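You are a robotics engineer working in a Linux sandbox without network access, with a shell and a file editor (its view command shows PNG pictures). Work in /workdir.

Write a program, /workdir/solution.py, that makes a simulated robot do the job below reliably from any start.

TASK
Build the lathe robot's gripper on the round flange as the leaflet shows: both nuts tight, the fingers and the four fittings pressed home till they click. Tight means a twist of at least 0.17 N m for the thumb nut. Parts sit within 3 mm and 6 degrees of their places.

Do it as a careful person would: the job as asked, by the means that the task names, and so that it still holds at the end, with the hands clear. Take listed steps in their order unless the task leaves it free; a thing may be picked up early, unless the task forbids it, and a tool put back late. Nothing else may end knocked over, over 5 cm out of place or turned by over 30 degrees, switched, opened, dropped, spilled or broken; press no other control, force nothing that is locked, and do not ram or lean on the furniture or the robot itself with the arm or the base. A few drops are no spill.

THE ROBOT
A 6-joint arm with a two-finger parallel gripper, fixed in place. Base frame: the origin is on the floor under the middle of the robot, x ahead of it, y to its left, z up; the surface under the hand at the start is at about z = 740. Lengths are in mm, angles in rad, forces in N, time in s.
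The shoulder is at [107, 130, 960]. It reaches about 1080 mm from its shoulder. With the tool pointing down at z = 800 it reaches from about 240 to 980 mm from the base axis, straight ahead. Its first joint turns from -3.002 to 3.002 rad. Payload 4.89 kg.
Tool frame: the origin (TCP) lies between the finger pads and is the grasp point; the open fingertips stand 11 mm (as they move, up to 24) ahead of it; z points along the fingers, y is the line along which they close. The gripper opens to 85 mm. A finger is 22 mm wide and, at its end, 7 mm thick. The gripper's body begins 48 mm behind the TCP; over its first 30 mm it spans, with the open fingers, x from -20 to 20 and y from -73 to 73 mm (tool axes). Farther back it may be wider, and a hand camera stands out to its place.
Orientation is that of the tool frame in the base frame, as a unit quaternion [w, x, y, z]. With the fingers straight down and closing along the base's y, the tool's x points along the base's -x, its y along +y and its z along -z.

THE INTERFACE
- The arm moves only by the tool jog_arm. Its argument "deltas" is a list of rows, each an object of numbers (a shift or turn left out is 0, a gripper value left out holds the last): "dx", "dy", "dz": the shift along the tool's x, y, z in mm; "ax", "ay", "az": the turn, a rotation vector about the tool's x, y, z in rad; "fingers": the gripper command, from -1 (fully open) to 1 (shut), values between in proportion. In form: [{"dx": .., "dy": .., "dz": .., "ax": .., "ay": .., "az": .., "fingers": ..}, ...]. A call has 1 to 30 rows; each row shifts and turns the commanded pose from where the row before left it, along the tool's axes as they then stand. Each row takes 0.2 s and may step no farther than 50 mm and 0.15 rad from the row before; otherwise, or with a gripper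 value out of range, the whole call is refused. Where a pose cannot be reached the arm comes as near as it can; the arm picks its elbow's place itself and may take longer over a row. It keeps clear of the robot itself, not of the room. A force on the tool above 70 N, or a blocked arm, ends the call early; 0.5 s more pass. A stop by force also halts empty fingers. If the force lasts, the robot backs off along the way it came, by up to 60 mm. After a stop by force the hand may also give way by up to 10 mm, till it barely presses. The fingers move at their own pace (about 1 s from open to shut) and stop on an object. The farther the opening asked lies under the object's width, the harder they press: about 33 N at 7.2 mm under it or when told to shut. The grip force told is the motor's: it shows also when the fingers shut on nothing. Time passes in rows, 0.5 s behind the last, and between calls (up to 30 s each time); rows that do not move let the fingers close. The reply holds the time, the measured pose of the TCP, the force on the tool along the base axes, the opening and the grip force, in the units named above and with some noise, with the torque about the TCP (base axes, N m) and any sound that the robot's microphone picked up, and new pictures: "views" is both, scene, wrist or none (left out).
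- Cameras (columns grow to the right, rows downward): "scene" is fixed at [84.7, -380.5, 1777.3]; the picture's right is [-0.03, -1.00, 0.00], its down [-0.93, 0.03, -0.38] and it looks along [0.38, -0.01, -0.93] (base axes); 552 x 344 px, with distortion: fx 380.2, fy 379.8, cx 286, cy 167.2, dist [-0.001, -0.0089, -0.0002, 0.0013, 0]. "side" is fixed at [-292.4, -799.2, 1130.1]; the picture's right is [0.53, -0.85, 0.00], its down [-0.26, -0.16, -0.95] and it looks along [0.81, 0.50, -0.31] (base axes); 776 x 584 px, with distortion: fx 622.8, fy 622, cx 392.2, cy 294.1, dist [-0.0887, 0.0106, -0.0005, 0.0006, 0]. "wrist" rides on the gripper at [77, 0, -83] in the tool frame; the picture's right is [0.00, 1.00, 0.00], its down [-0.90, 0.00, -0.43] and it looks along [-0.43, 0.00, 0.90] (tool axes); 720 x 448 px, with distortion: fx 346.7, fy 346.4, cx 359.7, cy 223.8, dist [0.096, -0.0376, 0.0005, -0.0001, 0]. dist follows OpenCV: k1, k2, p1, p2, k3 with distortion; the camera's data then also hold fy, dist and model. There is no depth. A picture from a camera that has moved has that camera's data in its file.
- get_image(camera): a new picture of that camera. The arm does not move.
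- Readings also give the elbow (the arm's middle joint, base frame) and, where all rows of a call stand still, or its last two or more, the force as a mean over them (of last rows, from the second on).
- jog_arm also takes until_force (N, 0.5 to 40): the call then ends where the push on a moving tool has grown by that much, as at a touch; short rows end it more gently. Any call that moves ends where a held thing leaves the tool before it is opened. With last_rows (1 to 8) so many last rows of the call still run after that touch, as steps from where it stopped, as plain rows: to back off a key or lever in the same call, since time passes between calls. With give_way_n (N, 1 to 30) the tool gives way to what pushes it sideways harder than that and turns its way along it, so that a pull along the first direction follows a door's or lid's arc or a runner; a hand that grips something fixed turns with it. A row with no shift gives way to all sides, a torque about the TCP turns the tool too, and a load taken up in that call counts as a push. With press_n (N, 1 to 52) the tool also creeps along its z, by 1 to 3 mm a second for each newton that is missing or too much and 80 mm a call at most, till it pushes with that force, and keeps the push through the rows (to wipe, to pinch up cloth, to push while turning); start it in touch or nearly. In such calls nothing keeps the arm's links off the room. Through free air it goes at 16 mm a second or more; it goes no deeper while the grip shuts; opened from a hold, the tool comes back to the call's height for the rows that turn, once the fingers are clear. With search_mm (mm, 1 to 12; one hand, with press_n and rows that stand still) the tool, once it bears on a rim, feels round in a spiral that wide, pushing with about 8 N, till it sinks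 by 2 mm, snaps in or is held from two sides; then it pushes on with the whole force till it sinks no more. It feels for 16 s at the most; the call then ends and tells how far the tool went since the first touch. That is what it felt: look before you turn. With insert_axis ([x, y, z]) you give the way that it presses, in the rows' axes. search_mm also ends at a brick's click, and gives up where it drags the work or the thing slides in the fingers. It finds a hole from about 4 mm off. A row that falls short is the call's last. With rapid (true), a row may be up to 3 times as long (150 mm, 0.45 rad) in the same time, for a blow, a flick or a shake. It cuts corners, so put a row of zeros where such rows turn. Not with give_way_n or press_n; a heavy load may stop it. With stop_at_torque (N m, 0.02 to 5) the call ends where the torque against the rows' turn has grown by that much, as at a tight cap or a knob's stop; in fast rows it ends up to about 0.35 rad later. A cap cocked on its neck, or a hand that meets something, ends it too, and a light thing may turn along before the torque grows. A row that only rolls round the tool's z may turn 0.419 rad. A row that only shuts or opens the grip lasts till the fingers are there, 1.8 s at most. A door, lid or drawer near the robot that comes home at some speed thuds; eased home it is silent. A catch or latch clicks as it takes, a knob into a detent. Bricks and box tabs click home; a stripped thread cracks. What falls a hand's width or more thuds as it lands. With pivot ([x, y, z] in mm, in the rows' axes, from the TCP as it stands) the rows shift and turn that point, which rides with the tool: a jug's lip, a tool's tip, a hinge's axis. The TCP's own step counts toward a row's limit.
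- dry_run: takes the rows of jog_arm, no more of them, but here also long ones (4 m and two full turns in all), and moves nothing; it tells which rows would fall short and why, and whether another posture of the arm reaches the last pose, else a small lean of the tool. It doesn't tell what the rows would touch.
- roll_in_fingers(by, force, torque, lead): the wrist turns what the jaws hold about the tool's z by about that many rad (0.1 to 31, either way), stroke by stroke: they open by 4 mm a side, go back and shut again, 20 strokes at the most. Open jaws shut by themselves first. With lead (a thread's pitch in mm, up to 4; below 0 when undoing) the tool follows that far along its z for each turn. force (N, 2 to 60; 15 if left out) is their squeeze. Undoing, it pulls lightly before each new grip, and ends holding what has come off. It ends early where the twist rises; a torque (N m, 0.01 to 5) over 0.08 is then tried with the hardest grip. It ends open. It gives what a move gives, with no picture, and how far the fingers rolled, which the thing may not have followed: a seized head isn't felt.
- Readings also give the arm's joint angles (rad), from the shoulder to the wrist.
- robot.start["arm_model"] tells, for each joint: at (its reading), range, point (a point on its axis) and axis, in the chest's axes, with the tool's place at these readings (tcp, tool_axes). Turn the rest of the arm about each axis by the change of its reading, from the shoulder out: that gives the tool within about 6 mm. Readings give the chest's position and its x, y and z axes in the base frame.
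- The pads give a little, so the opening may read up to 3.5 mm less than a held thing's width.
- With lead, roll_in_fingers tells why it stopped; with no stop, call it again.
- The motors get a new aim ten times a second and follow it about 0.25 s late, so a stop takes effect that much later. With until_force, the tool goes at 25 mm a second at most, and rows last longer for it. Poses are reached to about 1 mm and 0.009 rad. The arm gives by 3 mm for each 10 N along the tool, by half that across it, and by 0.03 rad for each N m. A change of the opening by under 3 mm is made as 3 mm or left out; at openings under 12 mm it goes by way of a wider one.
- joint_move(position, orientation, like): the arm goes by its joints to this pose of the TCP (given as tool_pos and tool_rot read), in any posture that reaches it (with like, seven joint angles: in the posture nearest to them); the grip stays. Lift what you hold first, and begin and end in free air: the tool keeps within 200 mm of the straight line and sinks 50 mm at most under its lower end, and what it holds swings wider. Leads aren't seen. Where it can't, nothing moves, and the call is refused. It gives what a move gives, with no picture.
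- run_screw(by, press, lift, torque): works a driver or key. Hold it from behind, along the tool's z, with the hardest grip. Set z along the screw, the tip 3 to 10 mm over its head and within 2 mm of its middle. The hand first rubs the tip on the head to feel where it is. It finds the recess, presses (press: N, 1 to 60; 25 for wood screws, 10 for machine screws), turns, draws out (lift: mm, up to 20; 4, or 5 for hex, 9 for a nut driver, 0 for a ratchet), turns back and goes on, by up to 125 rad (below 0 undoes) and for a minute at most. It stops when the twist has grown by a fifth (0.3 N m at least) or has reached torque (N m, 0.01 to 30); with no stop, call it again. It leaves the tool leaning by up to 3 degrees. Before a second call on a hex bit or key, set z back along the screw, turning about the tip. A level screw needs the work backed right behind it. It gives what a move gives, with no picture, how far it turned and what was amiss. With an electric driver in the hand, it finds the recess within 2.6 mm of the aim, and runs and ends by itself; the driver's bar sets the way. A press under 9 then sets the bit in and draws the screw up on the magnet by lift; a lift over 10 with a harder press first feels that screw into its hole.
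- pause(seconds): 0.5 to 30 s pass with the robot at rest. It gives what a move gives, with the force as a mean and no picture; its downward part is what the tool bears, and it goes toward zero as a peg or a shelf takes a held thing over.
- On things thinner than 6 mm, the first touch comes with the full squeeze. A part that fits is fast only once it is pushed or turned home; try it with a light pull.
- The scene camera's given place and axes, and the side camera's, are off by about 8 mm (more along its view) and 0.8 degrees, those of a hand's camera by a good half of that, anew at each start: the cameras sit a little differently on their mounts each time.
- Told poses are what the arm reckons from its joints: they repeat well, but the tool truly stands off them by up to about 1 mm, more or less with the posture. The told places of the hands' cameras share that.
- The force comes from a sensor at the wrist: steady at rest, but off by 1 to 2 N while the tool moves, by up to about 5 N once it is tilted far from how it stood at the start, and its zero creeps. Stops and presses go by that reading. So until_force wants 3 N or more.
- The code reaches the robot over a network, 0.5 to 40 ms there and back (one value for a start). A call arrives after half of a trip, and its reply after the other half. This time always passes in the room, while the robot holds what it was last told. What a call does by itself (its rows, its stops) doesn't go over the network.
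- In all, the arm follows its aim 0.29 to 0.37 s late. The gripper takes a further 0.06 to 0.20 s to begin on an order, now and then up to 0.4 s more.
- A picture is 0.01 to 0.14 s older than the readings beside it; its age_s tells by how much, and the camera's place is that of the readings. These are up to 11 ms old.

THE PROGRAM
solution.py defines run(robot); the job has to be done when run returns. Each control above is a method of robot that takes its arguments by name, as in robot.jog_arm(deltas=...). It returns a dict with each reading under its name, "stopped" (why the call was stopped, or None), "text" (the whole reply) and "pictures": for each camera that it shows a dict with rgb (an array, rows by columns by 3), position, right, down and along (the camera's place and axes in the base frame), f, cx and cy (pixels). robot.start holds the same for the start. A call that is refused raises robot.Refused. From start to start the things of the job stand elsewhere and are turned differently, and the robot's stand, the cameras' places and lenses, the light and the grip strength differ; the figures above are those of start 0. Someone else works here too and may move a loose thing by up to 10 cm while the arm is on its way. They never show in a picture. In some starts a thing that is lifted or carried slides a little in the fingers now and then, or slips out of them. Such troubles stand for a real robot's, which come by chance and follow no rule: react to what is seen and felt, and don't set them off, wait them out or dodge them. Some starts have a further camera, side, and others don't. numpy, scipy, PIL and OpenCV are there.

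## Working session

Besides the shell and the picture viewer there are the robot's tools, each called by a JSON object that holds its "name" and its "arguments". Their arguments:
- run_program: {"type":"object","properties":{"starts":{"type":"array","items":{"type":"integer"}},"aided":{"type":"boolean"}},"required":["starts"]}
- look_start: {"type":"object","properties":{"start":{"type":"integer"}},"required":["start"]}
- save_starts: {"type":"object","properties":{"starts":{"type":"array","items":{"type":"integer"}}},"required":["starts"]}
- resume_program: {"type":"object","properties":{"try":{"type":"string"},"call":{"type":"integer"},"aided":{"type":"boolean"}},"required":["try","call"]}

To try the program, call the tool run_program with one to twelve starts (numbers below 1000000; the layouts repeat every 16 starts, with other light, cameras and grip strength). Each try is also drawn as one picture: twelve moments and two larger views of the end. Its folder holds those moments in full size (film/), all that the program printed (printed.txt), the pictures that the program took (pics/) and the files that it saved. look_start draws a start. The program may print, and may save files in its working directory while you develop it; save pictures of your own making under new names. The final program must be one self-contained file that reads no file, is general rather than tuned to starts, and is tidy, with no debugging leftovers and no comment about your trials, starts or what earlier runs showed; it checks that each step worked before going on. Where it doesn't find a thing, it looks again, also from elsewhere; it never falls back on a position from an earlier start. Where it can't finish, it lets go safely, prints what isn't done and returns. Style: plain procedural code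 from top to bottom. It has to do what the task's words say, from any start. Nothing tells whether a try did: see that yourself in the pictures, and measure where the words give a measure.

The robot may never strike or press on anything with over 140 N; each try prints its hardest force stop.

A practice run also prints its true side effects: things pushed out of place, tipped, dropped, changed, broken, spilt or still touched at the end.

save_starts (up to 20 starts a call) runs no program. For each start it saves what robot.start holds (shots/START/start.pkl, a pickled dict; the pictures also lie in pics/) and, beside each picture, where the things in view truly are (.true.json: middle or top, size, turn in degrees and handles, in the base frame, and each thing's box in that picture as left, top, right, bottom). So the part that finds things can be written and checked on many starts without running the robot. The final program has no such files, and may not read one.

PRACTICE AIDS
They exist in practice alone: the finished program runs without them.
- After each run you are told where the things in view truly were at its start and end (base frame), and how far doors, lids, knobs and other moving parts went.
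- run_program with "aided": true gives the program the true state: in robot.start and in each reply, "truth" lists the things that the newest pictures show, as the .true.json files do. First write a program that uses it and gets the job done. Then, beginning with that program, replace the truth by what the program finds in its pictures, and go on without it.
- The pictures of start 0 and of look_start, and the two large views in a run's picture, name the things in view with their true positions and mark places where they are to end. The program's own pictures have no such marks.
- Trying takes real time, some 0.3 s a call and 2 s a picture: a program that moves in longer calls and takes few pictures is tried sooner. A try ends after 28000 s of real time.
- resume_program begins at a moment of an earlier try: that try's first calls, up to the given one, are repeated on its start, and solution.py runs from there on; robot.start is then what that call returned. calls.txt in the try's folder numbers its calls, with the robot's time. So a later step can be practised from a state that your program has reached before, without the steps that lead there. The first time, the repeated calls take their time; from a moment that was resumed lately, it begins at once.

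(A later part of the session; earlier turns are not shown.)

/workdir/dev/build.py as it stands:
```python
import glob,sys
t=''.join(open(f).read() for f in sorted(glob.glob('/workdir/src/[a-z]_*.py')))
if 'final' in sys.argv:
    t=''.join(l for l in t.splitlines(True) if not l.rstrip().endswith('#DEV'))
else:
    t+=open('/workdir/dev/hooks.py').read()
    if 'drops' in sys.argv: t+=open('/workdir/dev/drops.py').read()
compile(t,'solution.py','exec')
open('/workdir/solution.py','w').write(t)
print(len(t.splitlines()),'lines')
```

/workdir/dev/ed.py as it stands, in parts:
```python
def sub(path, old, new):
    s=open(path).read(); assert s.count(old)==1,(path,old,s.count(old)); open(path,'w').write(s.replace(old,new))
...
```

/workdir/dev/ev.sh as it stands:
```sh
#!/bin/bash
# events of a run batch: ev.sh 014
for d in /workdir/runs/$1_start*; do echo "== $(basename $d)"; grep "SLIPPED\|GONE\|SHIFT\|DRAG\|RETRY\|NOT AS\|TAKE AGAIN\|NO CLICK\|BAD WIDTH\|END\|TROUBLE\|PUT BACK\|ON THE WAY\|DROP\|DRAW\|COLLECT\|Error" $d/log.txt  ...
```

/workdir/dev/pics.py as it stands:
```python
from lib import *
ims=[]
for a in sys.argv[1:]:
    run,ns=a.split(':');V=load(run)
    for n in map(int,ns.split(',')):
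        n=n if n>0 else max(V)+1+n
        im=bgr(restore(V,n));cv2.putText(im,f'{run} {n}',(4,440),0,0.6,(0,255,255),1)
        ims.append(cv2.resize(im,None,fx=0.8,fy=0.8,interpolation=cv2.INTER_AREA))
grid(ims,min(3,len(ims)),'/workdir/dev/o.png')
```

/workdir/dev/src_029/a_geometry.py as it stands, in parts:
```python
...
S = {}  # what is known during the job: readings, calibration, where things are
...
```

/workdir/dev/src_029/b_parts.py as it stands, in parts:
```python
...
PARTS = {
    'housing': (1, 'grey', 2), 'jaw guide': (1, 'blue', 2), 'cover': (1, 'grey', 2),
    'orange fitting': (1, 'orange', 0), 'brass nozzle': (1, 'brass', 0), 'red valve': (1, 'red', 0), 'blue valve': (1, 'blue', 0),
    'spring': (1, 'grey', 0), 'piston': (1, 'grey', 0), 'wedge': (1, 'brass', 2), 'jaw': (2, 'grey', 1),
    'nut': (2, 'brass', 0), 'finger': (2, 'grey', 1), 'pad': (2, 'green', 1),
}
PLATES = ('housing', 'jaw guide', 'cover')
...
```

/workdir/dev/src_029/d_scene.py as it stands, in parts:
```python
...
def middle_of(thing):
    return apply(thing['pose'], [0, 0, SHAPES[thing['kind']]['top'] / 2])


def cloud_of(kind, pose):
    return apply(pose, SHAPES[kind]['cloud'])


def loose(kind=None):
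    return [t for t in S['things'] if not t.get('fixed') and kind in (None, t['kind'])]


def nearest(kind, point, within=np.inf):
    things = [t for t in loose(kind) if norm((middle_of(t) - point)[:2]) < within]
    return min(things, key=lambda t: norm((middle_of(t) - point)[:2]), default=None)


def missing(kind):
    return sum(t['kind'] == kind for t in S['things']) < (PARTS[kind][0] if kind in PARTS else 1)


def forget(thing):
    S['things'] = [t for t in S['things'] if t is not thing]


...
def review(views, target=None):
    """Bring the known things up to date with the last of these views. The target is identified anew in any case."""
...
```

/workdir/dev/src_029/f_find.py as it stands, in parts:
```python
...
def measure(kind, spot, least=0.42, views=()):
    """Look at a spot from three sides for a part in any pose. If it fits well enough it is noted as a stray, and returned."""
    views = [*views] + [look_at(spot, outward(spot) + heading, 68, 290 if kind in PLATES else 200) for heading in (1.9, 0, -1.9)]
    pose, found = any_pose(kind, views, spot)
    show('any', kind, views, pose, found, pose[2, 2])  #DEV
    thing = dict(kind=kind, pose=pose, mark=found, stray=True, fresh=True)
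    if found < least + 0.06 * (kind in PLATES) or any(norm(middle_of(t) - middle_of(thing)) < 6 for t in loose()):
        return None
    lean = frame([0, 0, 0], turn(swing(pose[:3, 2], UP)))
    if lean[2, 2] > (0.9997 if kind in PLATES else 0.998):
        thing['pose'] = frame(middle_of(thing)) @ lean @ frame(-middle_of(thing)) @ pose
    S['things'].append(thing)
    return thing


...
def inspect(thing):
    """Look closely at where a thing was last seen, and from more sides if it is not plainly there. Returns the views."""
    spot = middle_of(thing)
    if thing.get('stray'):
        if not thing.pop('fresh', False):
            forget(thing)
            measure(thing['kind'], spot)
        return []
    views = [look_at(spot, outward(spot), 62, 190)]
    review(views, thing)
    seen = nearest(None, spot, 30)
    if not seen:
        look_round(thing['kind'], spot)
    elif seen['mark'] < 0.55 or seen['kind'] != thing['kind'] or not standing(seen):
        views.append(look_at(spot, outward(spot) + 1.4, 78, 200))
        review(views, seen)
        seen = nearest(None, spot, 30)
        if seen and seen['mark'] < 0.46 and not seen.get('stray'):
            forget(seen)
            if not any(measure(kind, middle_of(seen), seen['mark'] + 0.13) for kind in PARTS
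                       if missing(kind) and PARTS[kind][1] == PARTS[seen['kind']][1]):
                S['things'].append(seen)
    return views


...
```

```bash
cd /workdir && python - <<'E'
exec(open('dev/ed.py').read())
sub('src/f_find.py', """        review(views, seen)
        seen = nearest(None, spot, 30)
        if seen and seen['mark'] < 0.46 and not seen.get('stray'):
            forget(seen)
            if not any(measure(kind, middle_of(seen), seen['mark'] + 0.13) for kind in PARTS
                       if missing(kind) and PARTS[kind][1] == PARTS[seen['kind']][1]):
                S['things'].append(seen)
    return views
""", """        review(views, seen)
    seen = nearest(None, spot, 30)
    if seen and seen['mark'] < 0.46 and not seen.get('stray'):
        forget(seen)
        if not any(measure(kind, middle_of(seen), seen['mark'] + 0.13) for kind in PARTS
                   if missing(kind) and PARTS[kind][1] == PARTS[seen['kind']][1]):
            S['things'].append(seen)
    return views
""")
sub('src/f_find.py', """    if found < least + 0.06 * (kind in PLATES) or any(norm(middle_of(t) - middle_of(thing)) < 6 for t in loose()):
        return None
""", """    impossible = cloud_of(kind, pose)[:, 2].min() < S['table'] - 5 or any(norm(middle_of(t) - middle_of(thing)) < 6 for t in loose())
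    if found < least + 0.06 * (kind in PLATES) or impossible:
        return None
""")
E
awk 'length>132' src/f_find.py | grep -v '#DEV'; cat dev/ed.py; cat src/e_arm.py
```

```text
    impossible = cloud_of(kind, pose)[:, 2].min() < S['table'] - 5 or any(norm(middle_of(t) - middle_of(thing)) < 6 for t in loose())
def sub(path, old, new):
    s=open(path).read(); assert s.count(old)==1,(path,old,s.count(old)); open(path,'w').write(s.replace(old,new))
def between(path,a,b,new):
    s=open(path).read(); i=s.index(a); j=s.index(b,i+1) if b else len(s); open(path,'w').write(s[:i]+new+s[j:])


# ---------------------------------------------------------------- the arm's reach and its room to move

def posture(T):
    """For a tool pose: the first and last joint's angles, the arm's stretch, and its joints from the hand to the elbow."""
    wrist = apply(T, [0, 0, -242])
    away = wrist - S['shoulder']
    first = np.arctan2(away[1], away[0]) - np.arcsin(min(1.0, 134 / norm(away[:2])))
    side = np.array([-np.sin(first), np.cos(first), 0])
    across = np.cross(T[:3, 2], side)
    bend = wrist - 100 * across / norm(across)
    arm = bend - 134 * side - S['shoulder']
    stretch = norm(arm)
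    along = (stretch ** 2 + 425 ** 2 - 392 ** 2) / (2 * stretch)
    elbow = S['shoulder'] + (along * arm + np.sqrt(max(425 ** 2 - along ** 2, 0)) * np.cross(arm, side)) / stretch
    joints = [apply(T, [0, 0, -125]), wrist, bend, bend - 127 * side, elbow]
    return first, np.arctan2(T[:3, 0] @ side, T[:3, 1] @ side), stretch, joints


def reachable(T):
    """Whether the arm gets to a pose. Far round to the right it would meet the post on its own stand."""
    first, last, stretch, _ = posture(T)
    rightmost = np.interp(stretch, [200, 300, 550, 700], [-1.68, -1.85, -1.88, -2.0])
    return rightmost < first < 2.9 and abs(last) < 2.95 and 200 < stretch < 802


def drawn_in(T):
    """The pose, moved toward the robot as far as the arm's length calls for."""
    inward = (S['shoulder'] - T[:3, 3]) * [1, 1, 0]
    for _ in range(150):
        if posture(T)[2] < 802:
            break
        T = frame(3 * inward / norm(inward)) @ T
    return T


def obstacles(but=None):
    return np.vstack([cloud_of(t['kind'], t['pose']) for t in S['things'] if t is not but])


def box_gap(points, middles, halves):
    d = abs(points[:, None] - middles) - halves
    return (norm(np.maximum(d, 0), axis=2) + np.minimum(d.max(2), 0)).min(initial=99)


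def room(T, width, points):
    """The least gap between these points and the hand and arm, with the tool at this pose."""
    local = apply(inv(T), points)
    gap = box_gap(local[(abs(local - [20, 0, -60]) < 125).all(1)], *hand_boxes(width))
    joints = posture(T)[3]
    high = points[points[:, 2] > min(j[2] for j in joints) - 100]
    for a, b in zip(joints, joints[1:]):
        s = np.clip((high - a) @ (b - a) / norm(b - a) ** 2, 0, 1)
        gap = min(gap, norm(high - a - s[:, None] * (b - a), axis=1).min(initial=999) - 62)
    return gap


def lowest(T, width):
    """The height of the hand's lowest point over the table."""
    middles, halves = hand_boxes(width)
    hand = (apply(T, middles)[:, 2] - halves @ abs(T[2, :3])).min()
    return min(hand, min(j[2] for j in posture(T)[3]) - 75) - S['table']


def part_room(kind, pose, points):
    """The least gap between these points and the box round a part."""
    low, high = SHAPES[kind]['cloud'].min(0), SHAPES[kind]['cloud'].max(0)
    local = apply(inv(pose), points)
    return box_gap(local[(abs(local) < 160).all(1)], (low + high)[None] / 2, (high - low)[None] / 2)


def between(A, B):
    """Poses from one to another, a row apart, with the hand turning the way that its last joint allows."""
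    ends = []
    for T in (A, B):
        first, last = posture(T)[:2]
        lean = swing(-UP, T[:3, 2])
        level = turn(-lean) @ T[:3, :3]
        ends.append(np.r_[T[:3, 3], lean, first - last + wrap(np.arctan2(-level[1, 0], -level[0, 0]) - first + last)])
    step = ends[1] - ends[0]
    count = int(max(norm(step[:3]) / 40, (norm(step[3:6]) + abs(step[6])) / 0.135) + 0.999)
    return [frame(p[:3], turn(p[3:6]) @ pointing_down(p[6])) for p in np.linspace(*ends, count + 1)[1:]]


def route(goal):
    """A way to the goal: up, across and down, as low as there is room. A load, which may slide or fall, is raised late."""
    start, points, held = S['aim'], obstacles(), S['held']
    level, sag = (start[2, 3], held['grip']['reach'] / 2) if held else (max(start[2, 3], goal[2, 3]), 0)

    def gap(T, slide=0):
        free = min(room(T, S['opening'], points), lowest(T, S['opening']))
        if held:
            pose = raised(T @ held['pose'], -slide)
            free = min(free, part_room(held['kind'], pose, points) - 3, cloud_of(held['kind'], pose)[:, 2].min() - S['table'])
        return free

    def chain(corners):
        return [T for a, b in zip(corners, corners[1:]) for T in between(a, b)]

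    first, last = (raised(T, level - T[2, 3]) for T in (start, goal))
    front = frame([*apply(S['flange'], [0, -80, 0])[:2], level], goal[:3, :3])
    best, leeways = (-99, None), [max(0, 14 - gap(T)) for T in (start, goal)]
    for corners in ([first, last], [first, front, last]):
        poses, lifts = [first] + chain(corners), [0]
        for T in poses:
            lifts.append(next((h for h in range(lifts[-1], 300, 10) if gap(drawn_in(raised(T, h)), sag) > 12), lifts[-1]))
        top = max(lifts[-1], goal[2, 3] - level)
        poses = [drawn_in(raised(T, h if held else top)) for T, h in zip(poses, lifts[2:-1] + [top, top])]
        up, across, down = between(start, poses[0]), chain(poses), between(poses[-1], goal)
        least = min([gap(T) + leeways[0] for T in up] + [gap(T) for T in across] + [gap(T) + leeways[1] for T in down], default=99)
        best = max(best, (least, (up, across, down)), key=lambda b: b[0])
        if least > 9:
            break
    if best[0] < 3:
        raise Trouble('there is no free way for the arm')
    return best[1]


# ---------------------------------------------------------------- moving

GIVE = np.array([0.15, 0.15, 0.4])  # mm for each newton


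def heard(reply):
    S['reply'] = reply
    S['clicks'] += any(line.startswith('heard') and 'snap' in line for line in reply['text'].splitlines())
    log('   ', reply['t'], tool_pose()[:3, 3].round(1), reply['wrist_force'], reply['grip_width'], (reply['stopped'] or '')[:60], extra(reply))  #DEV
    return reply


def tool_pose():
    w, x, y, z = S['reply']['tool_rot']
    return frame(S['reply']['tool_pos'], Rotation.from_quat([x, y, z, w]).as_matrix())


def jog(poses, **options):
    """Run through the poses. Returns why the arm stopped early, or None."""
    for i in range(0, len(poses), 30):
        rows = []
        for T in poses[i:i + 30]:
            step = inv(S['aim']) @ T
            rows.append(dict(zip(('dx', 'dy', 'dz', 'ax', 'ay', 'az'), map(float, np.r_[step[:3, 3], turn_of(step[:3, :3])]))))
            S['aim'] = T
        reply = heard(S['robot'].jog_arm(deltas=rows, **options))
        miss = inv(S['aim']) @ tool_pose()
        if reply['stopped'] or 'press_n' in options or norm(miss[:3, 3]) > 2 or norm(turn_of(miss[:3, :3])) > 0.03:
            S['aim'] = frame(-GIVE * reply['wrist_force']) @ tool_pose()
        if S['held'] and (reply['grip_width'] < S['opening'] - 5 or 'left the tool' in (reply['stopped'] or '')):
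            raise Slipped
        if reply['stopped'] or (norm(miss[:3, 3]) > 9 and 'press_n' not in options):
            return reply['stopped'] or 'the arm fell short'
    return None


def move(goal, **options):
    return jog(between(S['aim'], goal), **options)


def travel(goal):
    """Go to a pose by a free way. With a load, or after a stop, the hand comes down by touch and stays short of what it meets."""
    for again in (False, True, True):
        up, across, down = route(goal)
        wary = dict(until_force=6) if again or S['held'] else {}
        if not jog(up) and not jog(across, **(wary if again else {})):
            if not jog(down, **wary):
                return
            if wary:
                log('TOUCHED ON THE WAY DOWN')  #DEV
                move(drawn_in(raised(tool_pose(), 20)))
                return
        log('STOPPED ON THE WAY')  #DEV
        move(drawn_in(raised(tool_pose(), 60)))
    raise Trouble('the arm was stopped on its way')


def settle(goal, **options):
    """Go to a pose nearby, and take out what the arm misses it by. Returns why the arm stopped early, or None."""
    stopped = move(goal, **options)
    for _ in range(0 if stopped else 3):
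        now = tool_pose()
        miss, twist = goal[:3, 3] - now[:3, 3], turn_of(goal[:3, :3] @ now[:3, :3].T)
        miss, twist = miss * (abs(miss) > 0.65), twist * (abs(twist) > 0.006)
        if not miss.any() and not twist.any():
            break
        S['aim'] = frame(goal[:3, 3] - miss, turn(-twist) @ goal[:3, :3])
        move(goal)
    return stopped


def press(force, **options):
    """Press straight down."""
    jog([S['aim']] * 10, press_n=force, insert_axis=list(map(float, -S['aim'][2, :3])), **options)


def open_to(width):
    S['opening'] = float(np.clip(width, 0, 85))
    heard(S['robot'].jog_arm(deltas=[dict(fingers=1 - S['opening'] / 42.5)]))


def photo():
    view = make_view(S['robot'].get_image(camera='wrist')['pictures']['wrist'], S['reply']['grip_width'])
    view['tool'], view['stand'] = view['told'] @ inv(S['mount']), S['aim']
    keep(view)  #DEV
    return view


def looking(point, heading, elevation, distance):
    """The tool's pose at which the hand camera has this point in the middle of its picture."""
    slant = np.radians(elevation) - np.arcsin(S['mount'][2, 2])
    aim = frame(point, pointing_down(heading) @ turn([0, slant, 0]))
    return aim @ frame(-S['mount'][:3, 3] - distance * S['mount'][:3, 2])


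def look_at(point, heading, elevation=70, distance=200):
    """Take a picture of a place, from the free and reachable stand that is nearest to the one asked for, if there is one."""
    points = obstacles()
    stands = [(abs(dh) + abs(de) / 40 + dd / 80, looking(point, heading + dh, elevation + de, distance + dd))
              for dh in np.arange(-3, 3.1, 0.5) for de in (0, -12, 12, -24, -36) for dd in (0, 40, 90, 160)]
    for _, T in sorted(stands, key=lambda s: s[0]):
        if reachable(T) and T[2, 2] < -0.75 and room(T, S['opening'], points) > 18 and lowest(T, S['opening']) > 55:
            travel(T)
            break
    return photo()


def outward(point):
    return np.arctan2(*(point - S['shoulder'])[1::-1])
```

```bash
cd /workdir && python - <<'E'
exec(open('dev/ed.py').read())
sub('src/f_find.py', """    impossible = cloud_of(kind, pose)[:, 2].min() < S['table'] - 5 or any(norm(middle_of(t) - middle_of(thing)) < 6 for t in loose())
    if found < least + 0.06 * (kind in PLATES) or impossible:
        return None
""", """    known = any(norm(middle_of(t) - middle_of(thing)) < 6 for t in loose())
    if known or found < least + 0.06 * (kind in PLATES) or cloud_of(kind, pose)[:, 2].min() < S['table'] - 5:
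        return None
""")
E
python dev/build.py drops; python -c "import ast;ast.parse(open('solution.py').read())"; df -h /workdir | tail -1; free -m | head -2
```

```text
2009 lines
/dev/vda        252G   21G   62G  25% /
               total        used        free      shared  buff/cache   available
Mem:            3984         438        3295          13         528        3546
```

{"name": "run_program", "arguments": {"starts": [183,184,185,186,187,188,189,190]}}

```text
start 183: the program ran to its end; ended at 486 s after 267 calls; force stops 0; side effects: none; picture: runs/031_start183/film.png
truly, at the start (base frame, mm): coil spring middle [706.0, -270.0, 747.0], turned 41.0 degrees; cylinder housing middle [1024.0, -275.0, 755.0], turned 87.0 degrees; piston middle [668.0, -210.0, 758.0], turned 132.0 degrees; jaw guide middle [812.0, 62.0, 752.0], turned 94.0 degrees; brass wedge middle [909.0, -81.0, 748.0], turned 87.0 degrees; cover plate middle [726.0, -83.0, 744.0], turned 17.0 degrees; sliding jaw middle [479.0, -375.0, 761.0], turned -73.0 degrees; grip pad middle [625.0, -501.0, 756.0], turned 99.0 degrees; sliding jaw middle [438.0, -328.0, 761.0], turned -119.0 degrees; grip pad middle [372.0, -358.0, 756.0], turned -107.0 degrees; gripper finger middle [494.0, -148.0, 764.0], turned -126.0 degrees; thumb nut middle [540.0, -647.0, 756.0], turned -167.0 degrees; gripper finger middle [313.0, -626.0, 764.0], turned 101.0 degrees; thumb nut middle [309.0, -370.0, 756.0], turned 30.0 degrees; red air valve middle [593.0, -465.0, 760.0], turned 98.0 degrees; brass nozzle middle [500.0, -525.0, 784.0], turned -135.0 degrees
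truly, at the end (base frame, mm): coil spring middle [706.0, -270.0, 747.0], turned 41.0 degrees; cylinder housing middle [1024.0, -275.0, 755.0], turned 87.0 degrees; piston middle [668.0, -210.0, 758.0], turned 132.0 degrees; jaw guide middle [812.0, 62.0, 752.0], turned 94.0 degrees; brass wedge middle [909.0, -81.0, 748.0], turned 87.0 degrees; cover plate middle [726.0, -83.0, 744.0], turned 17.0 degrees; sliding jaw middle [479.0, -375.0, 761.0], turned -73.0 degrees; grip pad middle [625.0, -501.0, 756.0], turned 99.0 degrees; sliding jaw middle [438.0, -328.0, 761.0], turned -119.0 degrees; grip pad middle [372.0, -358.0, 756.0], turned -107.0 degrees; gripper finger middle [494.0, -148.0, 764.0], turned -126.0 degrees; thumb nut middle [540.0, -647.0, 756.0], turned -167.0 degrees; gripper finger middle [313.0, -626.0, 764.0], turned 101.0 degrees; thumb nut middle [309.0, -370.0, 756.0], turned 30.0 degrees; red air valve middle [540.0, -668.0, 761.0], turned 174.0 degrees; brass nozzle middle [653.0, -325.0, 802.0], turned -120.0 degrees
Not done: the red valve was not found. Still to fit: red valve, blue valve, spring, housing, piston, jaw guide, wedge, jaw, jaw, cover, nut, nut, finger, finger, pad, pad.

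start 184: the program ran to its end; ended at 1831 s after 978 calls; force stops 0; side effects: none; picture: runs/031_start184/film.png
truly, at the start (base frame, mm): coil spring middle [937.0, -191.0, 747.0], turned 32.0 degrees; cylinder housing middle [645.0, -64.0, 755.0], turned -27.0 degrees; piston middle [859.0, -254.0, 758.0], turned -146.0 degrees; jaw guide middle [464.0, -236.0, 752.0], turned 93.0 degrees; brass wedge middle [778.0, -36.0, 748.0], turned 22.0 degrees; cover plate middle [807.0, -170.0, 744.0], turned -136.0 degrees; sliding jaw middle [351.0, -419.0, 761.0], turned 69.0 degrees; grip pad middle [393.0, -689.0, 756.0], turned -118.0 degrees; sliding jaw middle [681.0, -372.0, 761.0], turned -174.0 degrees; grip pad middle [275.0, -476.0, 756.0], turned 162.0 degrees; gripper finger middle [409.0, -437.0, 764.0], turned 42.0 degrees; thumb nut middle [508.0, -625.0, 756.0], turned 29.0 degrees; gripper finger middle [456.0, -470.0, 764.0], turned 89.0 degrees; thumb nut middle [366.0, -622.0, 756.0], turned 42.0 degrees; red air valve middle [731.0, -274.0, 760.0], turned 20.0 degrees; brass nozzle middle [500.0, -525.0, 784.0], turned -135.0 degrees
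truly, at the end (base frame, mm): coil spring middle [594.0, -311.0, 783.0], turned 47.0 degrees; cylinder housing middle [594.0, -311.0, 791.0], turned 45.0 degrees; piston middle [594.0, -311.0, 808.0], turned -160.0 degrees; jaw guide middle [594.0, -312.0, 818.0], turned -135.0 degrees; brass wedge middle [595.0, -311.0, 820.0], turned 45.0 degrees; cover plate middle [593.0, -311.0, 834.0], turned -135.0 degrees; sliding jaw middle [580.0, -326.0, 833.0], turned -135.0 degrees; grip pad middle [607.0, -299.0, 874.0], turned 45.0 degrees; sliding jaw middle [609.0, -296.0, 833.0], turned 45.0 degrees; grip pad middle [583.0, -323.0, 874.0], turned -135.0 degrees; gripper finger middle [579.0, -327.0, 862.0], turned -134.0 degrees; thumb nut middle [631.0, -274.0, 854.0], turned 138.0 degrees; gripper finger middle [611.0, -295.0, 862.0], turned 45.0 degrees; thumb nut middle [557.0, -348.0, 854.0], turned -33.0 degrees; red air valve middle [535.0, -297.0, 783.0], turned 5.0 degrees; brass nozzle middle [653.0, -325.0, 802.0], turned -120.0 degrees
The gripper is built.

start 185: the program ran to its end; ended at 664 s after 415 calls; force stops 0; side effects: tg open on the floor; picture: runs/031_start185/film.png
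truly, at the start (base frame, mm): coil spring middle [526.0, -291.0, 747.0], turned 168.0 degrees; cylinder housing middle [562.0, -108.0, 755.0], turned 131.0 degrees; piston middle [862.0, -308.0, 758.0], turned 120.0 degrees; jaw guide middle [646.0, -305.0, 752.0], turned -165.0 degrees; brass wedge middle [627.0, -16.0, 748.0], turned -21.0 degrees; cover plate middle [729.0, -131.0, 744.0], turned -30.0 degrees; sliding jaw middle [363.0, -251.0, 761.0], turned -108.0 degrees; grip pad middle [248.0, -509.0, 756.0], turned -99.0 degrees; sliding jaw middle [94.0, -686.0, 761.0], turned -166.0 degrees; grip pad middle [306.0, -521.0, 756.0], turned 63.0 degrees; gripper finger middle [236.0, -413.0, 764.0], turned -44.0 degrees; thumb nut middle [333.0, -407.0, 756.0], turned -32.0 degrees; gripper finger middle [171.0, -722.0, 764.0], turned 22.0 degrees; thumb nut middle [192.0, -456.0, 756.0], turned -160.0 degrees; red air valve middle [386.0, -504.0, 760.0], turned -29.0 degrees; brass nozzle middle [359.0, -596.0, 784.0], turned -135.0 degrees
truly, at the end (base frame, mm): coil spring middle [526.0, -291.0, 747.0], turned 168.0 degrees; cylinder housing middle [562.0, -108.0, 755.0], turned 131.0 degrees; piston middle [862.0, -308.0, 758.0], turned 120.0 degrees; jaw guide middle [646.0, -305.0, 752.0], turned -165.0 degrees; brass wedge middle [627.0, -16.0, 748.0], turned -21.0 degrees; cover plate middle [729.0, -131.0, 744.0], turned -30.0 degrees; sliding jaw middle [363.0, -251.0, 761.0], turned -108.0 degrees; grip pad middle [248.0, -509.0, 756.0], turned -99.0 degrees; sliding jaw middle [94.0, -686.0, 761.0], turned -166.0 degrees; grip pad middle [306.0, -521.0, 756.0], turned 63.0 degrees; gripper finger middle [236.0, -413.0, 764.0], turned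 -44.0 degrees; thumb nut middle [333.0, -407.0, 756.0], turned -32.0 degrees; gripper finger middle [171.0, -722.0, 764.0], turned 22.0 degrees; thumb nut middle [192.0, -456.0, 756.0], turned -160.0 degrees; red air valve middle [393.0, -368.0, 783.0], turned -3.0 degrees; brass nozzle middle [512.0, -396.0, 802.0], turned 17.0 degrees
Not done: the blue valve was not found. Still to fit: blue valve, spring, housing, piston, jaw guide, wedge, jaw, jaw, cover, nut, nut, finger, finger, pad, pad.

start 186: the program ran to its end; ended at 2001 s after 1043 calls; force stops 0; side effects: none; picture: runs/031_start186/film.png
truly, at the start (base frame, mm): coil spring middle [686.0, 14.0, 747.0], turned -11.0 degrees; cylinder housing middle [619.0, -120.0, 755.0], turned 54.0 degrees; piston middle [789.0, 62.0, 758.0], turned 94.0 degrees; jaw guide middle [735.0, -198.0, 752.0], turned -151.0 degrees; brass wedge middle [893.0, -174.0, 748.0], turned 115.0 degrees; cover plate middle [824.0, -271.0, 744.0], turned -124.0 degrees; sliding jaw middle [537.0, -592.0, 761.0], turned 157.0 degrees; grip pad middle [435.0, -247.0, 756.0], turned 111.0 degrees; sliding jaw middle [761.0, -354.0, 761.0], turned -160.0 degrees; grip pad middle [607.0, -446.0, 756.0], turned -72.0 degrees; gripper finger middle [683.0, -434.0, 764.0], turned 5.0 degrees; thumb nut middle [274.0, -445.0, 756.0], turned -48.0 degrees; gripper finger middle [422.0, -633.0, 764.0], turned 126.0 degrees; thumb nut middle [559.0, -422.0, 756.0], turned 50.0 degrees; red air valve middle [476.0, -416.0, 760.0], turned -35.0 degrees; brass nozzle middle [500.0, -525.0, 784.0], turned -135.0 degrees
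truly, at the end (base frame, mm): coil spring middle [594.0, -311.0, 783.0], turned 41.0 degrees; cylinder housing middle [594.0, -311.0, 791.0], turned 45.0 degrees; piston middle [594.0, -311.0, 808.0], turned 52.0 degrees; jaw guide middle [594.0, -311.0, 818.0], turned -135.0 degrees; brass wedge middle [594.0, -311.0, 820.0], turned -135.0 degrees; cover plate middle [594.0, -311.0, 834.0], turned 45.0 degrees; sliding jaw middle [609.0, -296.0, 833.0], turned 45.0 degrees; grip pad middle [607.0, -299.0, 874.0], turned 45.0 degrees; sliding jaw middle [578.0, -326.0, 833.0], turned -135.0 degrees; grip pad middle [581.0, -323.0, 874.0], turned -135.0 degrees; gripper finger middle [577.0, -327.0, 862.0], turned -135.0 degrees; thumb nut middle [557.0, -348.0, 854.0], turned -122.0 degrees; gripper finger middle [610.0, -295.0, 862.0], turned 45.0 degrees; thumb nut middle [631.0, -274.0, 854.0], turned -176.0 degrees; red air valve middle [535.0, -297.0, 783.0], turned -18.0 degrees; brass nozzle middle [653.0, -325.0, 802.0], turned -120.0 degrees
The gripper is built.

start 187: the program ran to its end; ended at 1850 s after 922 calls; force stops 0; side effects: none; picture: runs/031_start187/film.png
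truly, at the start (base frame, mm): coil spring middle [707.0, -16.0, 747.0], turned 139.0 degrees; cylinder housing middle [587.0, -116.0, 755.0], turned 153.0 degrees; piston middle [811.0, -41.0, 758.0], turned -74.0 degrees; jaw guide middle [773.0, -237.0, 752.0], turned 6.0 degrees; brass wedge middle [470.0, -282.0, 748.0], turned -14.0 degrees; cover plate middle [958.0, -87.0, 744.0], turned 118.0 degrees; sliding jaw middle [331.0, -553.0, 761.0], turned -94.0 degrees; grip pad middle [367.0, -372.0, 756.0], turned 19.0 degrees; sliding jaw middle [235.0, -445.0, 761.0], turned -18.0 degrees; grip pad middle [211.0, -577.0, 756.0], turned -146.0 degrees; gripper finger middle [504.0, -452.0, 764.0], turned 137.0 degrees; thumb nut middle [554.0, -442.0, 756.0], turned -136.0 degrees; gripper finger middle [407.0, -539.0, 764.0], turned 171.0 degrees; thumb nut middle [617.0, -431.0, 756.0], turned -21.0 degrees; red air valve middle [534.0, -233.0, 760.0], turned -175.0 degrees; brass nozzle middle [465.0, -560.0, 784.0], turned -135.0 degrees
truly, at the end (base frame, mm): coil spring middle [558.0, -346.0, 783.0], turned 155.0 degrees; cylinder housing middle [559.0, -347.0, 791.0], turned 46.0 degrees; piston middle [559.0, -346.0, 808.0], turned -33.0 degrees; jaw guide middle [558.0, -346.0, 818.0], turned -135.0 degrees; brass wedge middle [559.0, -346.0, 820.0], turned -135.0 degrees; cover plate middle [558.0, -346.0, 834.0], turned 45.0 degrees; sliding jaw middle [573.0, -330.0, 833.0], turned 45.0 degrees; grip pad middle [546.0, -358.0, 874.0], turned -136.0 degrees; sliding jaw middle [543.0, -361.0, 833.0], turned -135.0 degrees; grip pad middle [570.0, -333.0, 874.0], turned 45.0 degrees; gripper finger middle [575.0, -329.0, 862.0], turned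 45.0 degrees; thumb nut middle [522.0, -383.0, 854.0], turned -18.0 degrees; gripper finger middle [542.0, -362.0, 862.0], turned -135.0 degrees; thumb nut middle [595.0, -310.0, 854.0], turned 135.0 degrees; red air valve middle [499.0, -332.0, 783.0], turned -174.0 degrees; brass nozzle middle [618.0, -361.0, 802.0], turned -120.0 degrees
The gripper is built.

start 188: the program ran to its end; ended at 1760 s after 916 calls; force stops 0; side effects: none; picture: runs/031_start188/film.png
truly, at the start (base frame, mm): coil spring middle [920.0, -428.0, 747.0], turned -122.0 degrees; cylinder housing middle [591.0, -229.0, 755.0], turned 91.0 degrees; piston middle [877.0, -169.0, 758.0], turned -110.0 degrees; jaw guide middle [780.0, -275.0, 752.0], turned -109.0 degrees; brass wedge middle [912.0, -278.0, 748.0], turned -56.0 degrees; cover plate middle [848.0, -392.0, 744.0], turned -146.0 degrees; sliding jaw middle [347.0, -442.0, 761.0], turned 70.0 degrees; grip pad middle [737.0, -540.0, 756.0], turned 129.0 degrees; sliding jaw middle [425.0, -458.0, 761.0], turned 99.0 degrees; grip pad middle [459.0, -418.0, 756.0], turned -35.0 degrees; gripper finger middle [344.0, -711.0, 764.0], turned -74.0 degrees; thumb nut middle [541.0, -321.0, 756.0], turned 140.0 degrees; gripper finger middle [618.0, -663.0, 764.0], turned -57.0 degrees; thumb nut middle [540.0, -742.0, 756.0], turned -8.0 degrees; red air valve middle [293.0, -505.0, 760.0], turned -107.0 degrees; brass nozzle middle [536.0, -631.0, 784.0], turned -135.0 degrees
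truly, at the end (base frame, mm): coil spring middle [629.0, -416.0, 783.0], turned -94.0 degrees; cylinder housing middle [630.0, -417.0, 791.0], turned 45.0 degrees; piston middle [630.0, -417.0, 808.0], turned -141.0 degrees; jaw guide middle [630.0, -416.0, 818.0], turned -135.0 degrees; brass wedge middle [629.0, -417.0, 820.0], turned -134.0 degrees; cover plate middle [629.0, -417.0, 834.0], turned 45.0 degrees; sliding jaw middle [615.0, -432.0, 833.0], turned -135.0 degrees; grip pad middle [642.0, -405.0, 874.0], turned 45.0 degrees; sliding jaw middle [644.0, -402.0, 833.0], turned 45.0 degrees; grip pad middle [618.0, -429.0, 874.0], turned -135.0 degrees; gripper finger middle [646.0, -401.0, 862.0], turned 45.0 degrees; thumb nut middle [593.0, -454.0, 854.0], turned -72.0 degrees; gripper finger middle [613.0, -433.0, 862.0], turned -135.0 degrees; thumb nut middle [666.0, -380.0, 854.0], turned 57.0 degrees; red air valve middle [570.0, -403.0, 783.0], turned -1.0 degrees; brass nozzle middle [689.0, -431.0, 802.0], turned -121.0 degrees
The gripper is built.

start 189: the program ran to its end; ended at 2124 s after 1108 calls; force stops 0; side effects: none; picture: runs/031_start189/film.png
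truly, at the start (base frame, mm): coil spring middle [859.0, -125.0, 747.0], turned 84.0 degrees; cylinder housing middle [598.0, -136.0, 755.0], turned -167.0 degrees; piston middle [533.0, -263.0, 758.0], turned -95.0 degrees; jaw guide middle [677.0, -420.0, 752.0], turned -136.0 degrees; brass wedge middle [757.0, 7.0, 748.0], turned 40.0 degrees; cover plate middle [804.0, -221.0, 744.0], turned -35.0 degrees; sliding jaw middle [410.0, -428.0, 761.0], turned 141.0 degrees; grip pad middle [261.0, -540.0, 756.0], turned 44.0 degrees; sliding jaw middle [498.0, -662.0, 761.0], turned 179.0 degrees; grip pad middle [362.0, -329.0, 756.0], turned 154.0 degrees; gripper finger middle [252.0, -476.0, 764.0], turned -172.0 degrees; thumb nut middle [408.0, -541.0, 756.0], turned 125.0 degrees; gripper finger middle [436.0, -204.0, 764.0], turned -177.0 degrees; thumb nut middle [301.0, -445.0, 756.0], turned -99.0 degrees; red air valve middle [209.0, -507.0, 760.0], turned -122.0 degrees; brass nozzle middle [465.0, -560.0, 784.0], turned -135.0 degrees
truly, at the end (base frame, mm): coil spring middle [558.0, -346.0, 783.0], turned 102.0 degrees; cylinder housing middle [558.0, -347.0, 791.0], turned 45.0 degrees; piston middle [558.0, -346.0, 808.0], turned 130.0 degrees; jaw guide middle [558.0, -346.0, 818.0], turned 45.0 degrees; brass wedge middle [558.0, -347.0, 820.0], turned -135.0 degrees; cover plate middle [559.0, -346.0, 834.0], turned -135.0 degrees; sliding jaw middle [573.0, -332.0, 833.0], turned 44.0 degrees; grip pad middle [570.0, -334.0, 874.0], turned 45.0 degrees; sliding jaw middle [543.0, -361.0, 833.0], turned -135.0 degrees; grip pad middle [546.0, -359.0, 874.0], turned -136.0 degrees; gripper finger middle [574.0, -330.0, 862.0], turned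 45.0 degrees; thumb nut middle [522.0, -383.0, 854.0], turned 26.0 degrees; gripper finger middle [542.0, -363.0, 862.0], turned -135.0 degrees; thumb nut middle [595.0, -310.0, 854.0], turned 75.0 degrees; red air valve middle [499.0, -332.0, 783.0], turned -57.0 degrees; brass nozzle middle [618.0, -361.0, 802.0], turned -120.0 degrees
The gripper is built.

start 190: the program ran to its end; ended at 2063 s after 1136 calls; force stops 0; side effects: tg pad1 on the floor; picture: runs/031_start190/film.png
truly, at the start (base frame, mm): coil spring middle [731.0, 5.0, 747.0], turned 180.0 degrees; cylinder housing middle [457.0, -238.0, 755.0], turned -168.0 degrees; piston middle [552.0, -166.0, 758.0], turned 118.0 degrees; jaw guide middle [662.0, -143.0, 752.0], turned -67.0 degrees; brass wedge middle [797.0, -308.0, 748.0], turned -59.0 degrees; cover plate middle [904.0, -303.0, 744.0], turned 140.0 degrees; sliding jaw middle [523.0, -113.0, 761.0], turned -117.0 degrees; grip pad middle [363.0, -385.0, 756.0], turned -75.0 degrees; sliding jaw middle [463.0, -425.0, 761.0], turned -35.0 degrees; grip pad middle [196.0, -413.0, 756.0], turned -48.0 degrees; gripper finger middle [307.0, -539.0, 764.0], turned -46.0 degrees; thumb nut middle [161.0, -445.0, 756.0], turned -170.0 degrees; gripper finger middle [252.0, -461.0, 764.0], turned -171.0 degrees; thumb nut middle [475.0, -722.0, 756.0], turned -128.0 degrees; red air valve middle [737.0, -297.0, 760.0], turned 83.0 degrees; brass nozzle middle [465.0, -560.0, 784.0], turned -135.0 degrees
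truly, at the end (base frame, mm): coil spring middle [559.0, -347.0, 783.0], turned -166.0 degrees; cylinder housing middle [559.0, -347.0, 791.0], turned 45.0 degrees; piston middle [559.0, -347.0, 808.0], turned 103.0 degrees; jaw guide middle [559.0, -347.0, 818.0], turned -135.0 degrees; brass wedge middle [559.0, -347.0, 820.0], turned 45.0 degrees; cover plate middle [559.0, -347.0, 834.0], turned 45.0 degrees; sliding jaw middle [545.0, -362.0, 833.0], turned -135.0 degrees; grip pad middle [547.0, -360.0, 874.0], turned -135.0 degrees; sliding jaw middle [575.0, -332.0, 833.0], turned 45.0 degrees; grip pad middle [170.0, -250.0, 9.0], turned -160.0 degrees; gripper finger middle [543.0, -363.0, 862.0], turned -135.0 degrees; thumb nut middle [522.0, -383.0, 854.0], turned 142.0 degrees; gripper finger middle [576.0, -330.0, 862.0], turned 45.0 degrees; thumb nut middle [595.0, -310.0, 854.0], turned 153.0 degrees; red air valve middle [499.0, -332.0, 783.0], turned 28.0 degrees; brass nozzle middle [618.0, -361.0, 802.0], turned -151.0 degrees
Not done: the pad was not found. Still to fit: pad.
```

```bash
cd /workdir; bash dev/ev.sh 031 | cut -c1-900; grep -n "any \|first red\|work\|changed" runs/031_start183/log.txt | cut -c1-150 | tail -30
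```

```text
== 031_start183
DROP red valve part;SLIPPED red valve [281.25 203.6 9.3 ] [110.29 107.69 -36. ];2 GONE red valve;TROUBLE the red valve was not found ;END 485.7 real 483 rss 326
== 031_start184
DROP orange fitting rack;SLIPPED orange fitting [245.9 63.35 -6.1 ] [307.71 85. -31. ];SHIFT orange fitting 13.96 [480. -50. -36.] 1.0 [30.01 60. ];SHIFT jaw 13.9 [-220. -110. -36.] 1.0 [0.81 0.81];DROP jaw table;SLIPPED jaw [205.16 -75.37 44.09] [248.81 -95.57 -36. ];DROP nut over;SLIPPED nut [ 52.57 -0.28 104.3 ] [282.32 160.37 -36. ];SHIFT nut 21.94 [480. -50. -36.] 1.0 [30.28 60. ];DROP nut over;SLIPPED nut [-52.01 0.39 101.2 ] [479.18 -50.78 -36. ];SHIFT nut 21.94 [-380. -30. -36.] 1.0 [40.01 50. ];DROP finger over;SLIPPED finger [ 43.79 1.62 134.3 ] [211.85 15.72 -36. ];SHIFT finger 28.0 [-240.63 78.13 -24. ] 0.0 [2. 0.81];SHIFT finger 28.0 [-220. 90. -36.] 1.0 [50. 40.01];DROP finger over;SLIPPED finger [-63.51 16.77 133.3 ] [-220.68 90.56 -36. ];SHIFT finger 24.0 [-260. -130. -36.] 1.0 [40.01 50. ];END 1831.5 real 1559 rss 408
== 031_start185
DROP brass nozzle over;SLIPPED brass nozzle [-32.03 51.34 25.1 ] [217.74 84.64 -31. ];SHIFT brass nozzle 12.26 [-520. -50. -36.] 1.0 [53.5 40.01];PUT BACK;TOUCHED ON THE WAY DOWN;GONE brass nozzle;SHIFT brass nozzle 15.95 [-520. -50. -36.] 1.0 [33.63 60. ];DROP blue valve over;SLIPPED blue valve [-32.24 -52.83 26.1 ] [383.84 -37.27 -36. ];TROUBLE the blue valve was not found ;END 664.2 real 597 rss 324
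== 031_start186
DROP spring over;SLIPPED spring [ 0.42 -0.08 94.5 ] [-294.68 -165.31 -36. ];NOT AS IT WAS housing;GONE housing;DROP housing over;SLIPPED housing [-71.98 -20.17 103.6 ] [-218.07 -61.09 -36. ];SHIFT housing 56.0 [-180. -150. -36.] 1.0 [14.02 0.81];DROP jaw guide over;SLIPPED jaw guide [ -0.05 0.6 101.6 ] [-179.01 19.59 -36. ];DROP jaw over;SLIPPED jaw [20.92 -0.19 93.7 ] [-88.3 148.56 -36. ];SHIFT jaw 41.5 [-225.36 -35.3 -24. ] 0.0 [14.23 10.03];NOT AS IT WAS jaw;SHIFT jaw 24.24 [-225.55 -35.49 -21.42] -0.16 [1.06 1.09];SHIFT jaw 24.24 [-240. -50. -36.] 1.0 [59.28 40.01];DROP cover over;SLIPPED cover [ -1. -1.24 103.9 ] [-191.24 133.82 -36. ];SHIFT cover 7.55 [-237.41 30.71 -16.09] 0.71 [30.18 52.33];DROP nut over;SLIPPED nut [ 66.92 14.49 104.1 ] [103.66 53.83 -36. ];SHIFT nut 14.29 [434.31 -38.22 -25.03] 0.0 [40.01 50. ];SHIFT nut 21.94 [420. -30. -36.] 1.0 [40.01 50. ];DROP nut over;SLI
== 031_start187
SLIPPED blue valve [ 94.14 -45.34 46.5 ] [410.53 -33.59 -36. ];SHIFT blue valve 15.95 [480. 50. -36.] 1.0 [50. 40.01];DROP piston part;SLIPPED piston [-462.09 85.48 -16.9 ] [-394.02 -38.55 -36. ];DROP wedge over;SLIPPED wedge [-0.14 -0.04 78.1 ] [ 17. -108.15 -36. ];NOT AS IT WAS jaw;GONE jaw;DROP nut rack;SLIPPED nut [262.93 100.77 -5.89] [ 19.01 101.78 -36. ];SHIFT nut 21.94 [480. 90. -36.] 1.0 [37.89 40.01];SHIFT finger 28.0 [-180. -150. -36.] 1.0 [20.02 20.02];DROP pad rack;SLIPPED pad [268.62 85.72 -6.31] [ 152.89 -116.7 -36. ];DROP pad over;SLIPPED pad [ -0.67 -3.38 144.19] [408.44 -82.48 -36. ];END 1849.9 real 1652 rss 403
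== 031_start188
DROP red valve over;SLIPPED red valve [ 31.86 -51.65 33.5 ] [ 299.72 -176.42 -36. ];SHIFT red valve 15.95 [ 420. -150. -36.] 1.0 [47.49 40.01];DRAW OUT 0.75;DROP blue valve over;SLIPPED blue valve [-31.79 -54.04 26.2 ] [316.14 -50.06 -36. ];SHIFT blue valve 15.95 [ 360. -130. -36.] 1.0 [37.65 50. ];SHIFT spring 21.04 [-340. -150. -36.] 1.0 [10.03 10.03];DROP jaw over;SLIPPED jaw [ 74.84 -39.93 85.1 ] [ 173.64 -115.81 -36. ];SHIFT jaw 24.0 [ 360. -130. -36.] 1.0 [35.81 40.01];DROP jaw over;SLIPPED jaw [-21.79 0.01 78.3 ] [ 360.2 -129.28 -36. ];DROP nut over;SLIPPED nut [ 52.87 0.13 104.1 ] [ -5.76 -130.56 -36. ];DROP finger over;SLIPPED finger [-24.14 0.72 128.4 ] [409.03 5.53 -36. ];SHIFT finger 24.0 [-180. -150. -36.] 1.0 [40.01 50. ];END 1760.0 real 1517 rss 403
== 031_start189
DROP orange fitting over;SLIPPED orange fitting [31.82 51.74 52.61] [308.07 84.52 -31. ];SHIFT orange fitting 13.96 [460. 30. -36.] 1.0 [28.86 60. ];DROP blue valve over;SLIPPED blue valve [-32.37 -51.32 25.7 ] [125.39 130.77 -36. ];SHIFT blue valve 38.8 [469.75 46.77 -28.02] 0.0 [8.41 5.07];SLIPPED blue valve [469.47 48.13 1.19] [-15.94 -48.9 7.15];SHIFT blue valve 15.95 [460. 30. -36.] 1.0 [40.01 50. ];SLIPPED blue valve [459.66 31.04 -10.43] [469.54 49.08 -28.02];SHIFT blue valve 15.95 [460. 30. -36.] 1.0 [50. 40.01];NOT AS IT WAS blue valve;SHIFT blue valve 15.95 [460. 30. -36.] 1.0 [38.87 50. ];SHIFT piston 9.97 [-180. -150. -36.] 1.0 [0.81 0.81];DRAW OUT 11.14;SLIPPED piston [-46.56 -87.45 55.8 ] [-46.78 -87.06 -36. ];DRAW OUT 0.57;DROP piston over;SLIPPED piston [-23.14 -44.11 55.45] [-46.01 -87.47 -36.06];SHIFT piston 35.5 [-180. -150. -36.] 1.0 [16.04 40.01];SLIPPED jaw [ 96.28 
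== 031_start190
DROP brass nozzle leaflet;SLIPPED brass nozzle [-129.29 187.02 9.5 ] [217.22 84.99 -31. ];SHIFT brass nozzle 11.97 [-360. 30. -36.] 1.0 [ 7.77 30.01];DROP red valve leaflet;SLIPPED red valve [155.28 159.06 10. ] [-160.68 91.09 -36. ];SHIFT red valve 15.95 [460. 30. -36.] 1.0 [42.28 50. ];DROP wedge over;SLIPPED wedge [ 1.07 0.26 79. ] [-195.07 140.85 -36. ];SHIFT wedge 19.61 [-240. -10. -36.] 1.0 [31.43 0.81];SHIFT jaw 13.9 [460. -10. -36.] 1.0 [0.81 0.81];DROP jaw over;SLIPPED jaw [-24.1 -54.47 83.12] [-140.13 -190.24 -36. ];SHIFT jaw 24.0 [-200. -150. -36.] 1.0 [35.81 40.01];SHIFT nut 21.94 [480. 90. -36.] 1.0 [10.03 10.03];DROP nut over;SLIPPED nut [-52.49 1.04 100.4 ] [478.88 89.83 -36. ];SHIFT nut 21.94 [-280. 90. -36.] 1.0 [40.01 50. ];DROP finger over;SLIPPED finger [ 24.35 0.89 102.7 ] [313.55 -41.67 -36. ];TAKE AGAIN finger;DROP pad over;SLIPPED pad [-17.26 0.33 143.8 ] [ 303.01
91:    101.0 [ 607.8 -370.4  825.1] [0.1, 0.5, -0.3] 13.9 stopped in row 1: the force on the tool changed by as much a 
130:    155.7 [ 653.4 -325.2  818.2] [-0.5, -0.1, 0.6] 11.9 stopped in row 1: the force on the tool changed by as much a 
147:  # first red valve 33 [110.31 107.85 -36.  ] 134.9 found 0.71 ['red va/1.0/0:0.71']
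225:  # any red valve 51 [142.99  90.21 -33.13] 123.2 found 0.28 0.6
232:  # any red valve 54 [194.57 102.94 -16.99] 135.0 found 0.21 0.95
239:  # any red valve 57 [246.61 107.44 -35.48] 140.6 found 0.2 0.8
246:  # any red valve 60 [264.39 110.69 -13.52] 163.6 found 0.21 0.27
253:  # any red valve 63 [324.92  90.33  -0.07] -45.0 found 0.26 -0.96
```

```bash
cd /workdir && grep -v "^thing\|^    " runs/031_start183/log.txt | sed -n '/DROP red/,$p' | cut -c1-220 | paste -sd';' | cut -c1-2500; cd dev; python pics.py 031_start183:36,37,38,39,40,41,42,43,44
```

```text
DROP red valve part;SLIPPED red valve [281.25 203.6    9.3 ] [110.29 107.69 -36.  ];photo 36;photo 37;photo 38;photo 39;photo 40;photo 41;photo 42;photo 43;photo 44;photo 45;photo 46;photo 47;photo 48;photo 49;photo 50;photo 51;  # any red valve 51 [142.99  90.21 -33.13] 123.2 found 0.28 0.6;photo 52;photo 53;photo 54;  # any red valve 54 [194.57 102.94 -16.99] 135.0 found 0.21 0.95;photo 55;photo 56;photo 57;  # any red valve 57 [246.61 107.44 -35.48] 140.6 found 0.2 0.8;photo 58;photo 59;photo 60;  # any red valve 60 [264.39 110.69 -13.52] 163.6 found 0.21 0.27;photo 61;photo 62;photo 63;  # any red valve 63 [324.92  90.33  -0.07] -45.0 found 0.26 -0.96;photo 64;photo 65;photo 66;photo 67;photo 68;photo 69;photo 70;photo 71;photo 72;photo 73;photo 74;photo 75;photo 76;photo 77;photo 78;photo 79;photo 80;photo 81;photo 82;photo 83;photo 84;photo 85;GONE red valve;photo 86;photo 87;photo 88;photo 89;photo 90;photo 91;photo 92;photo 93;photo 94;GONE red valve;photo 95;TROUBLE the red valve was not found ;photo 96;END 485.7 real 483 rss 326
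```

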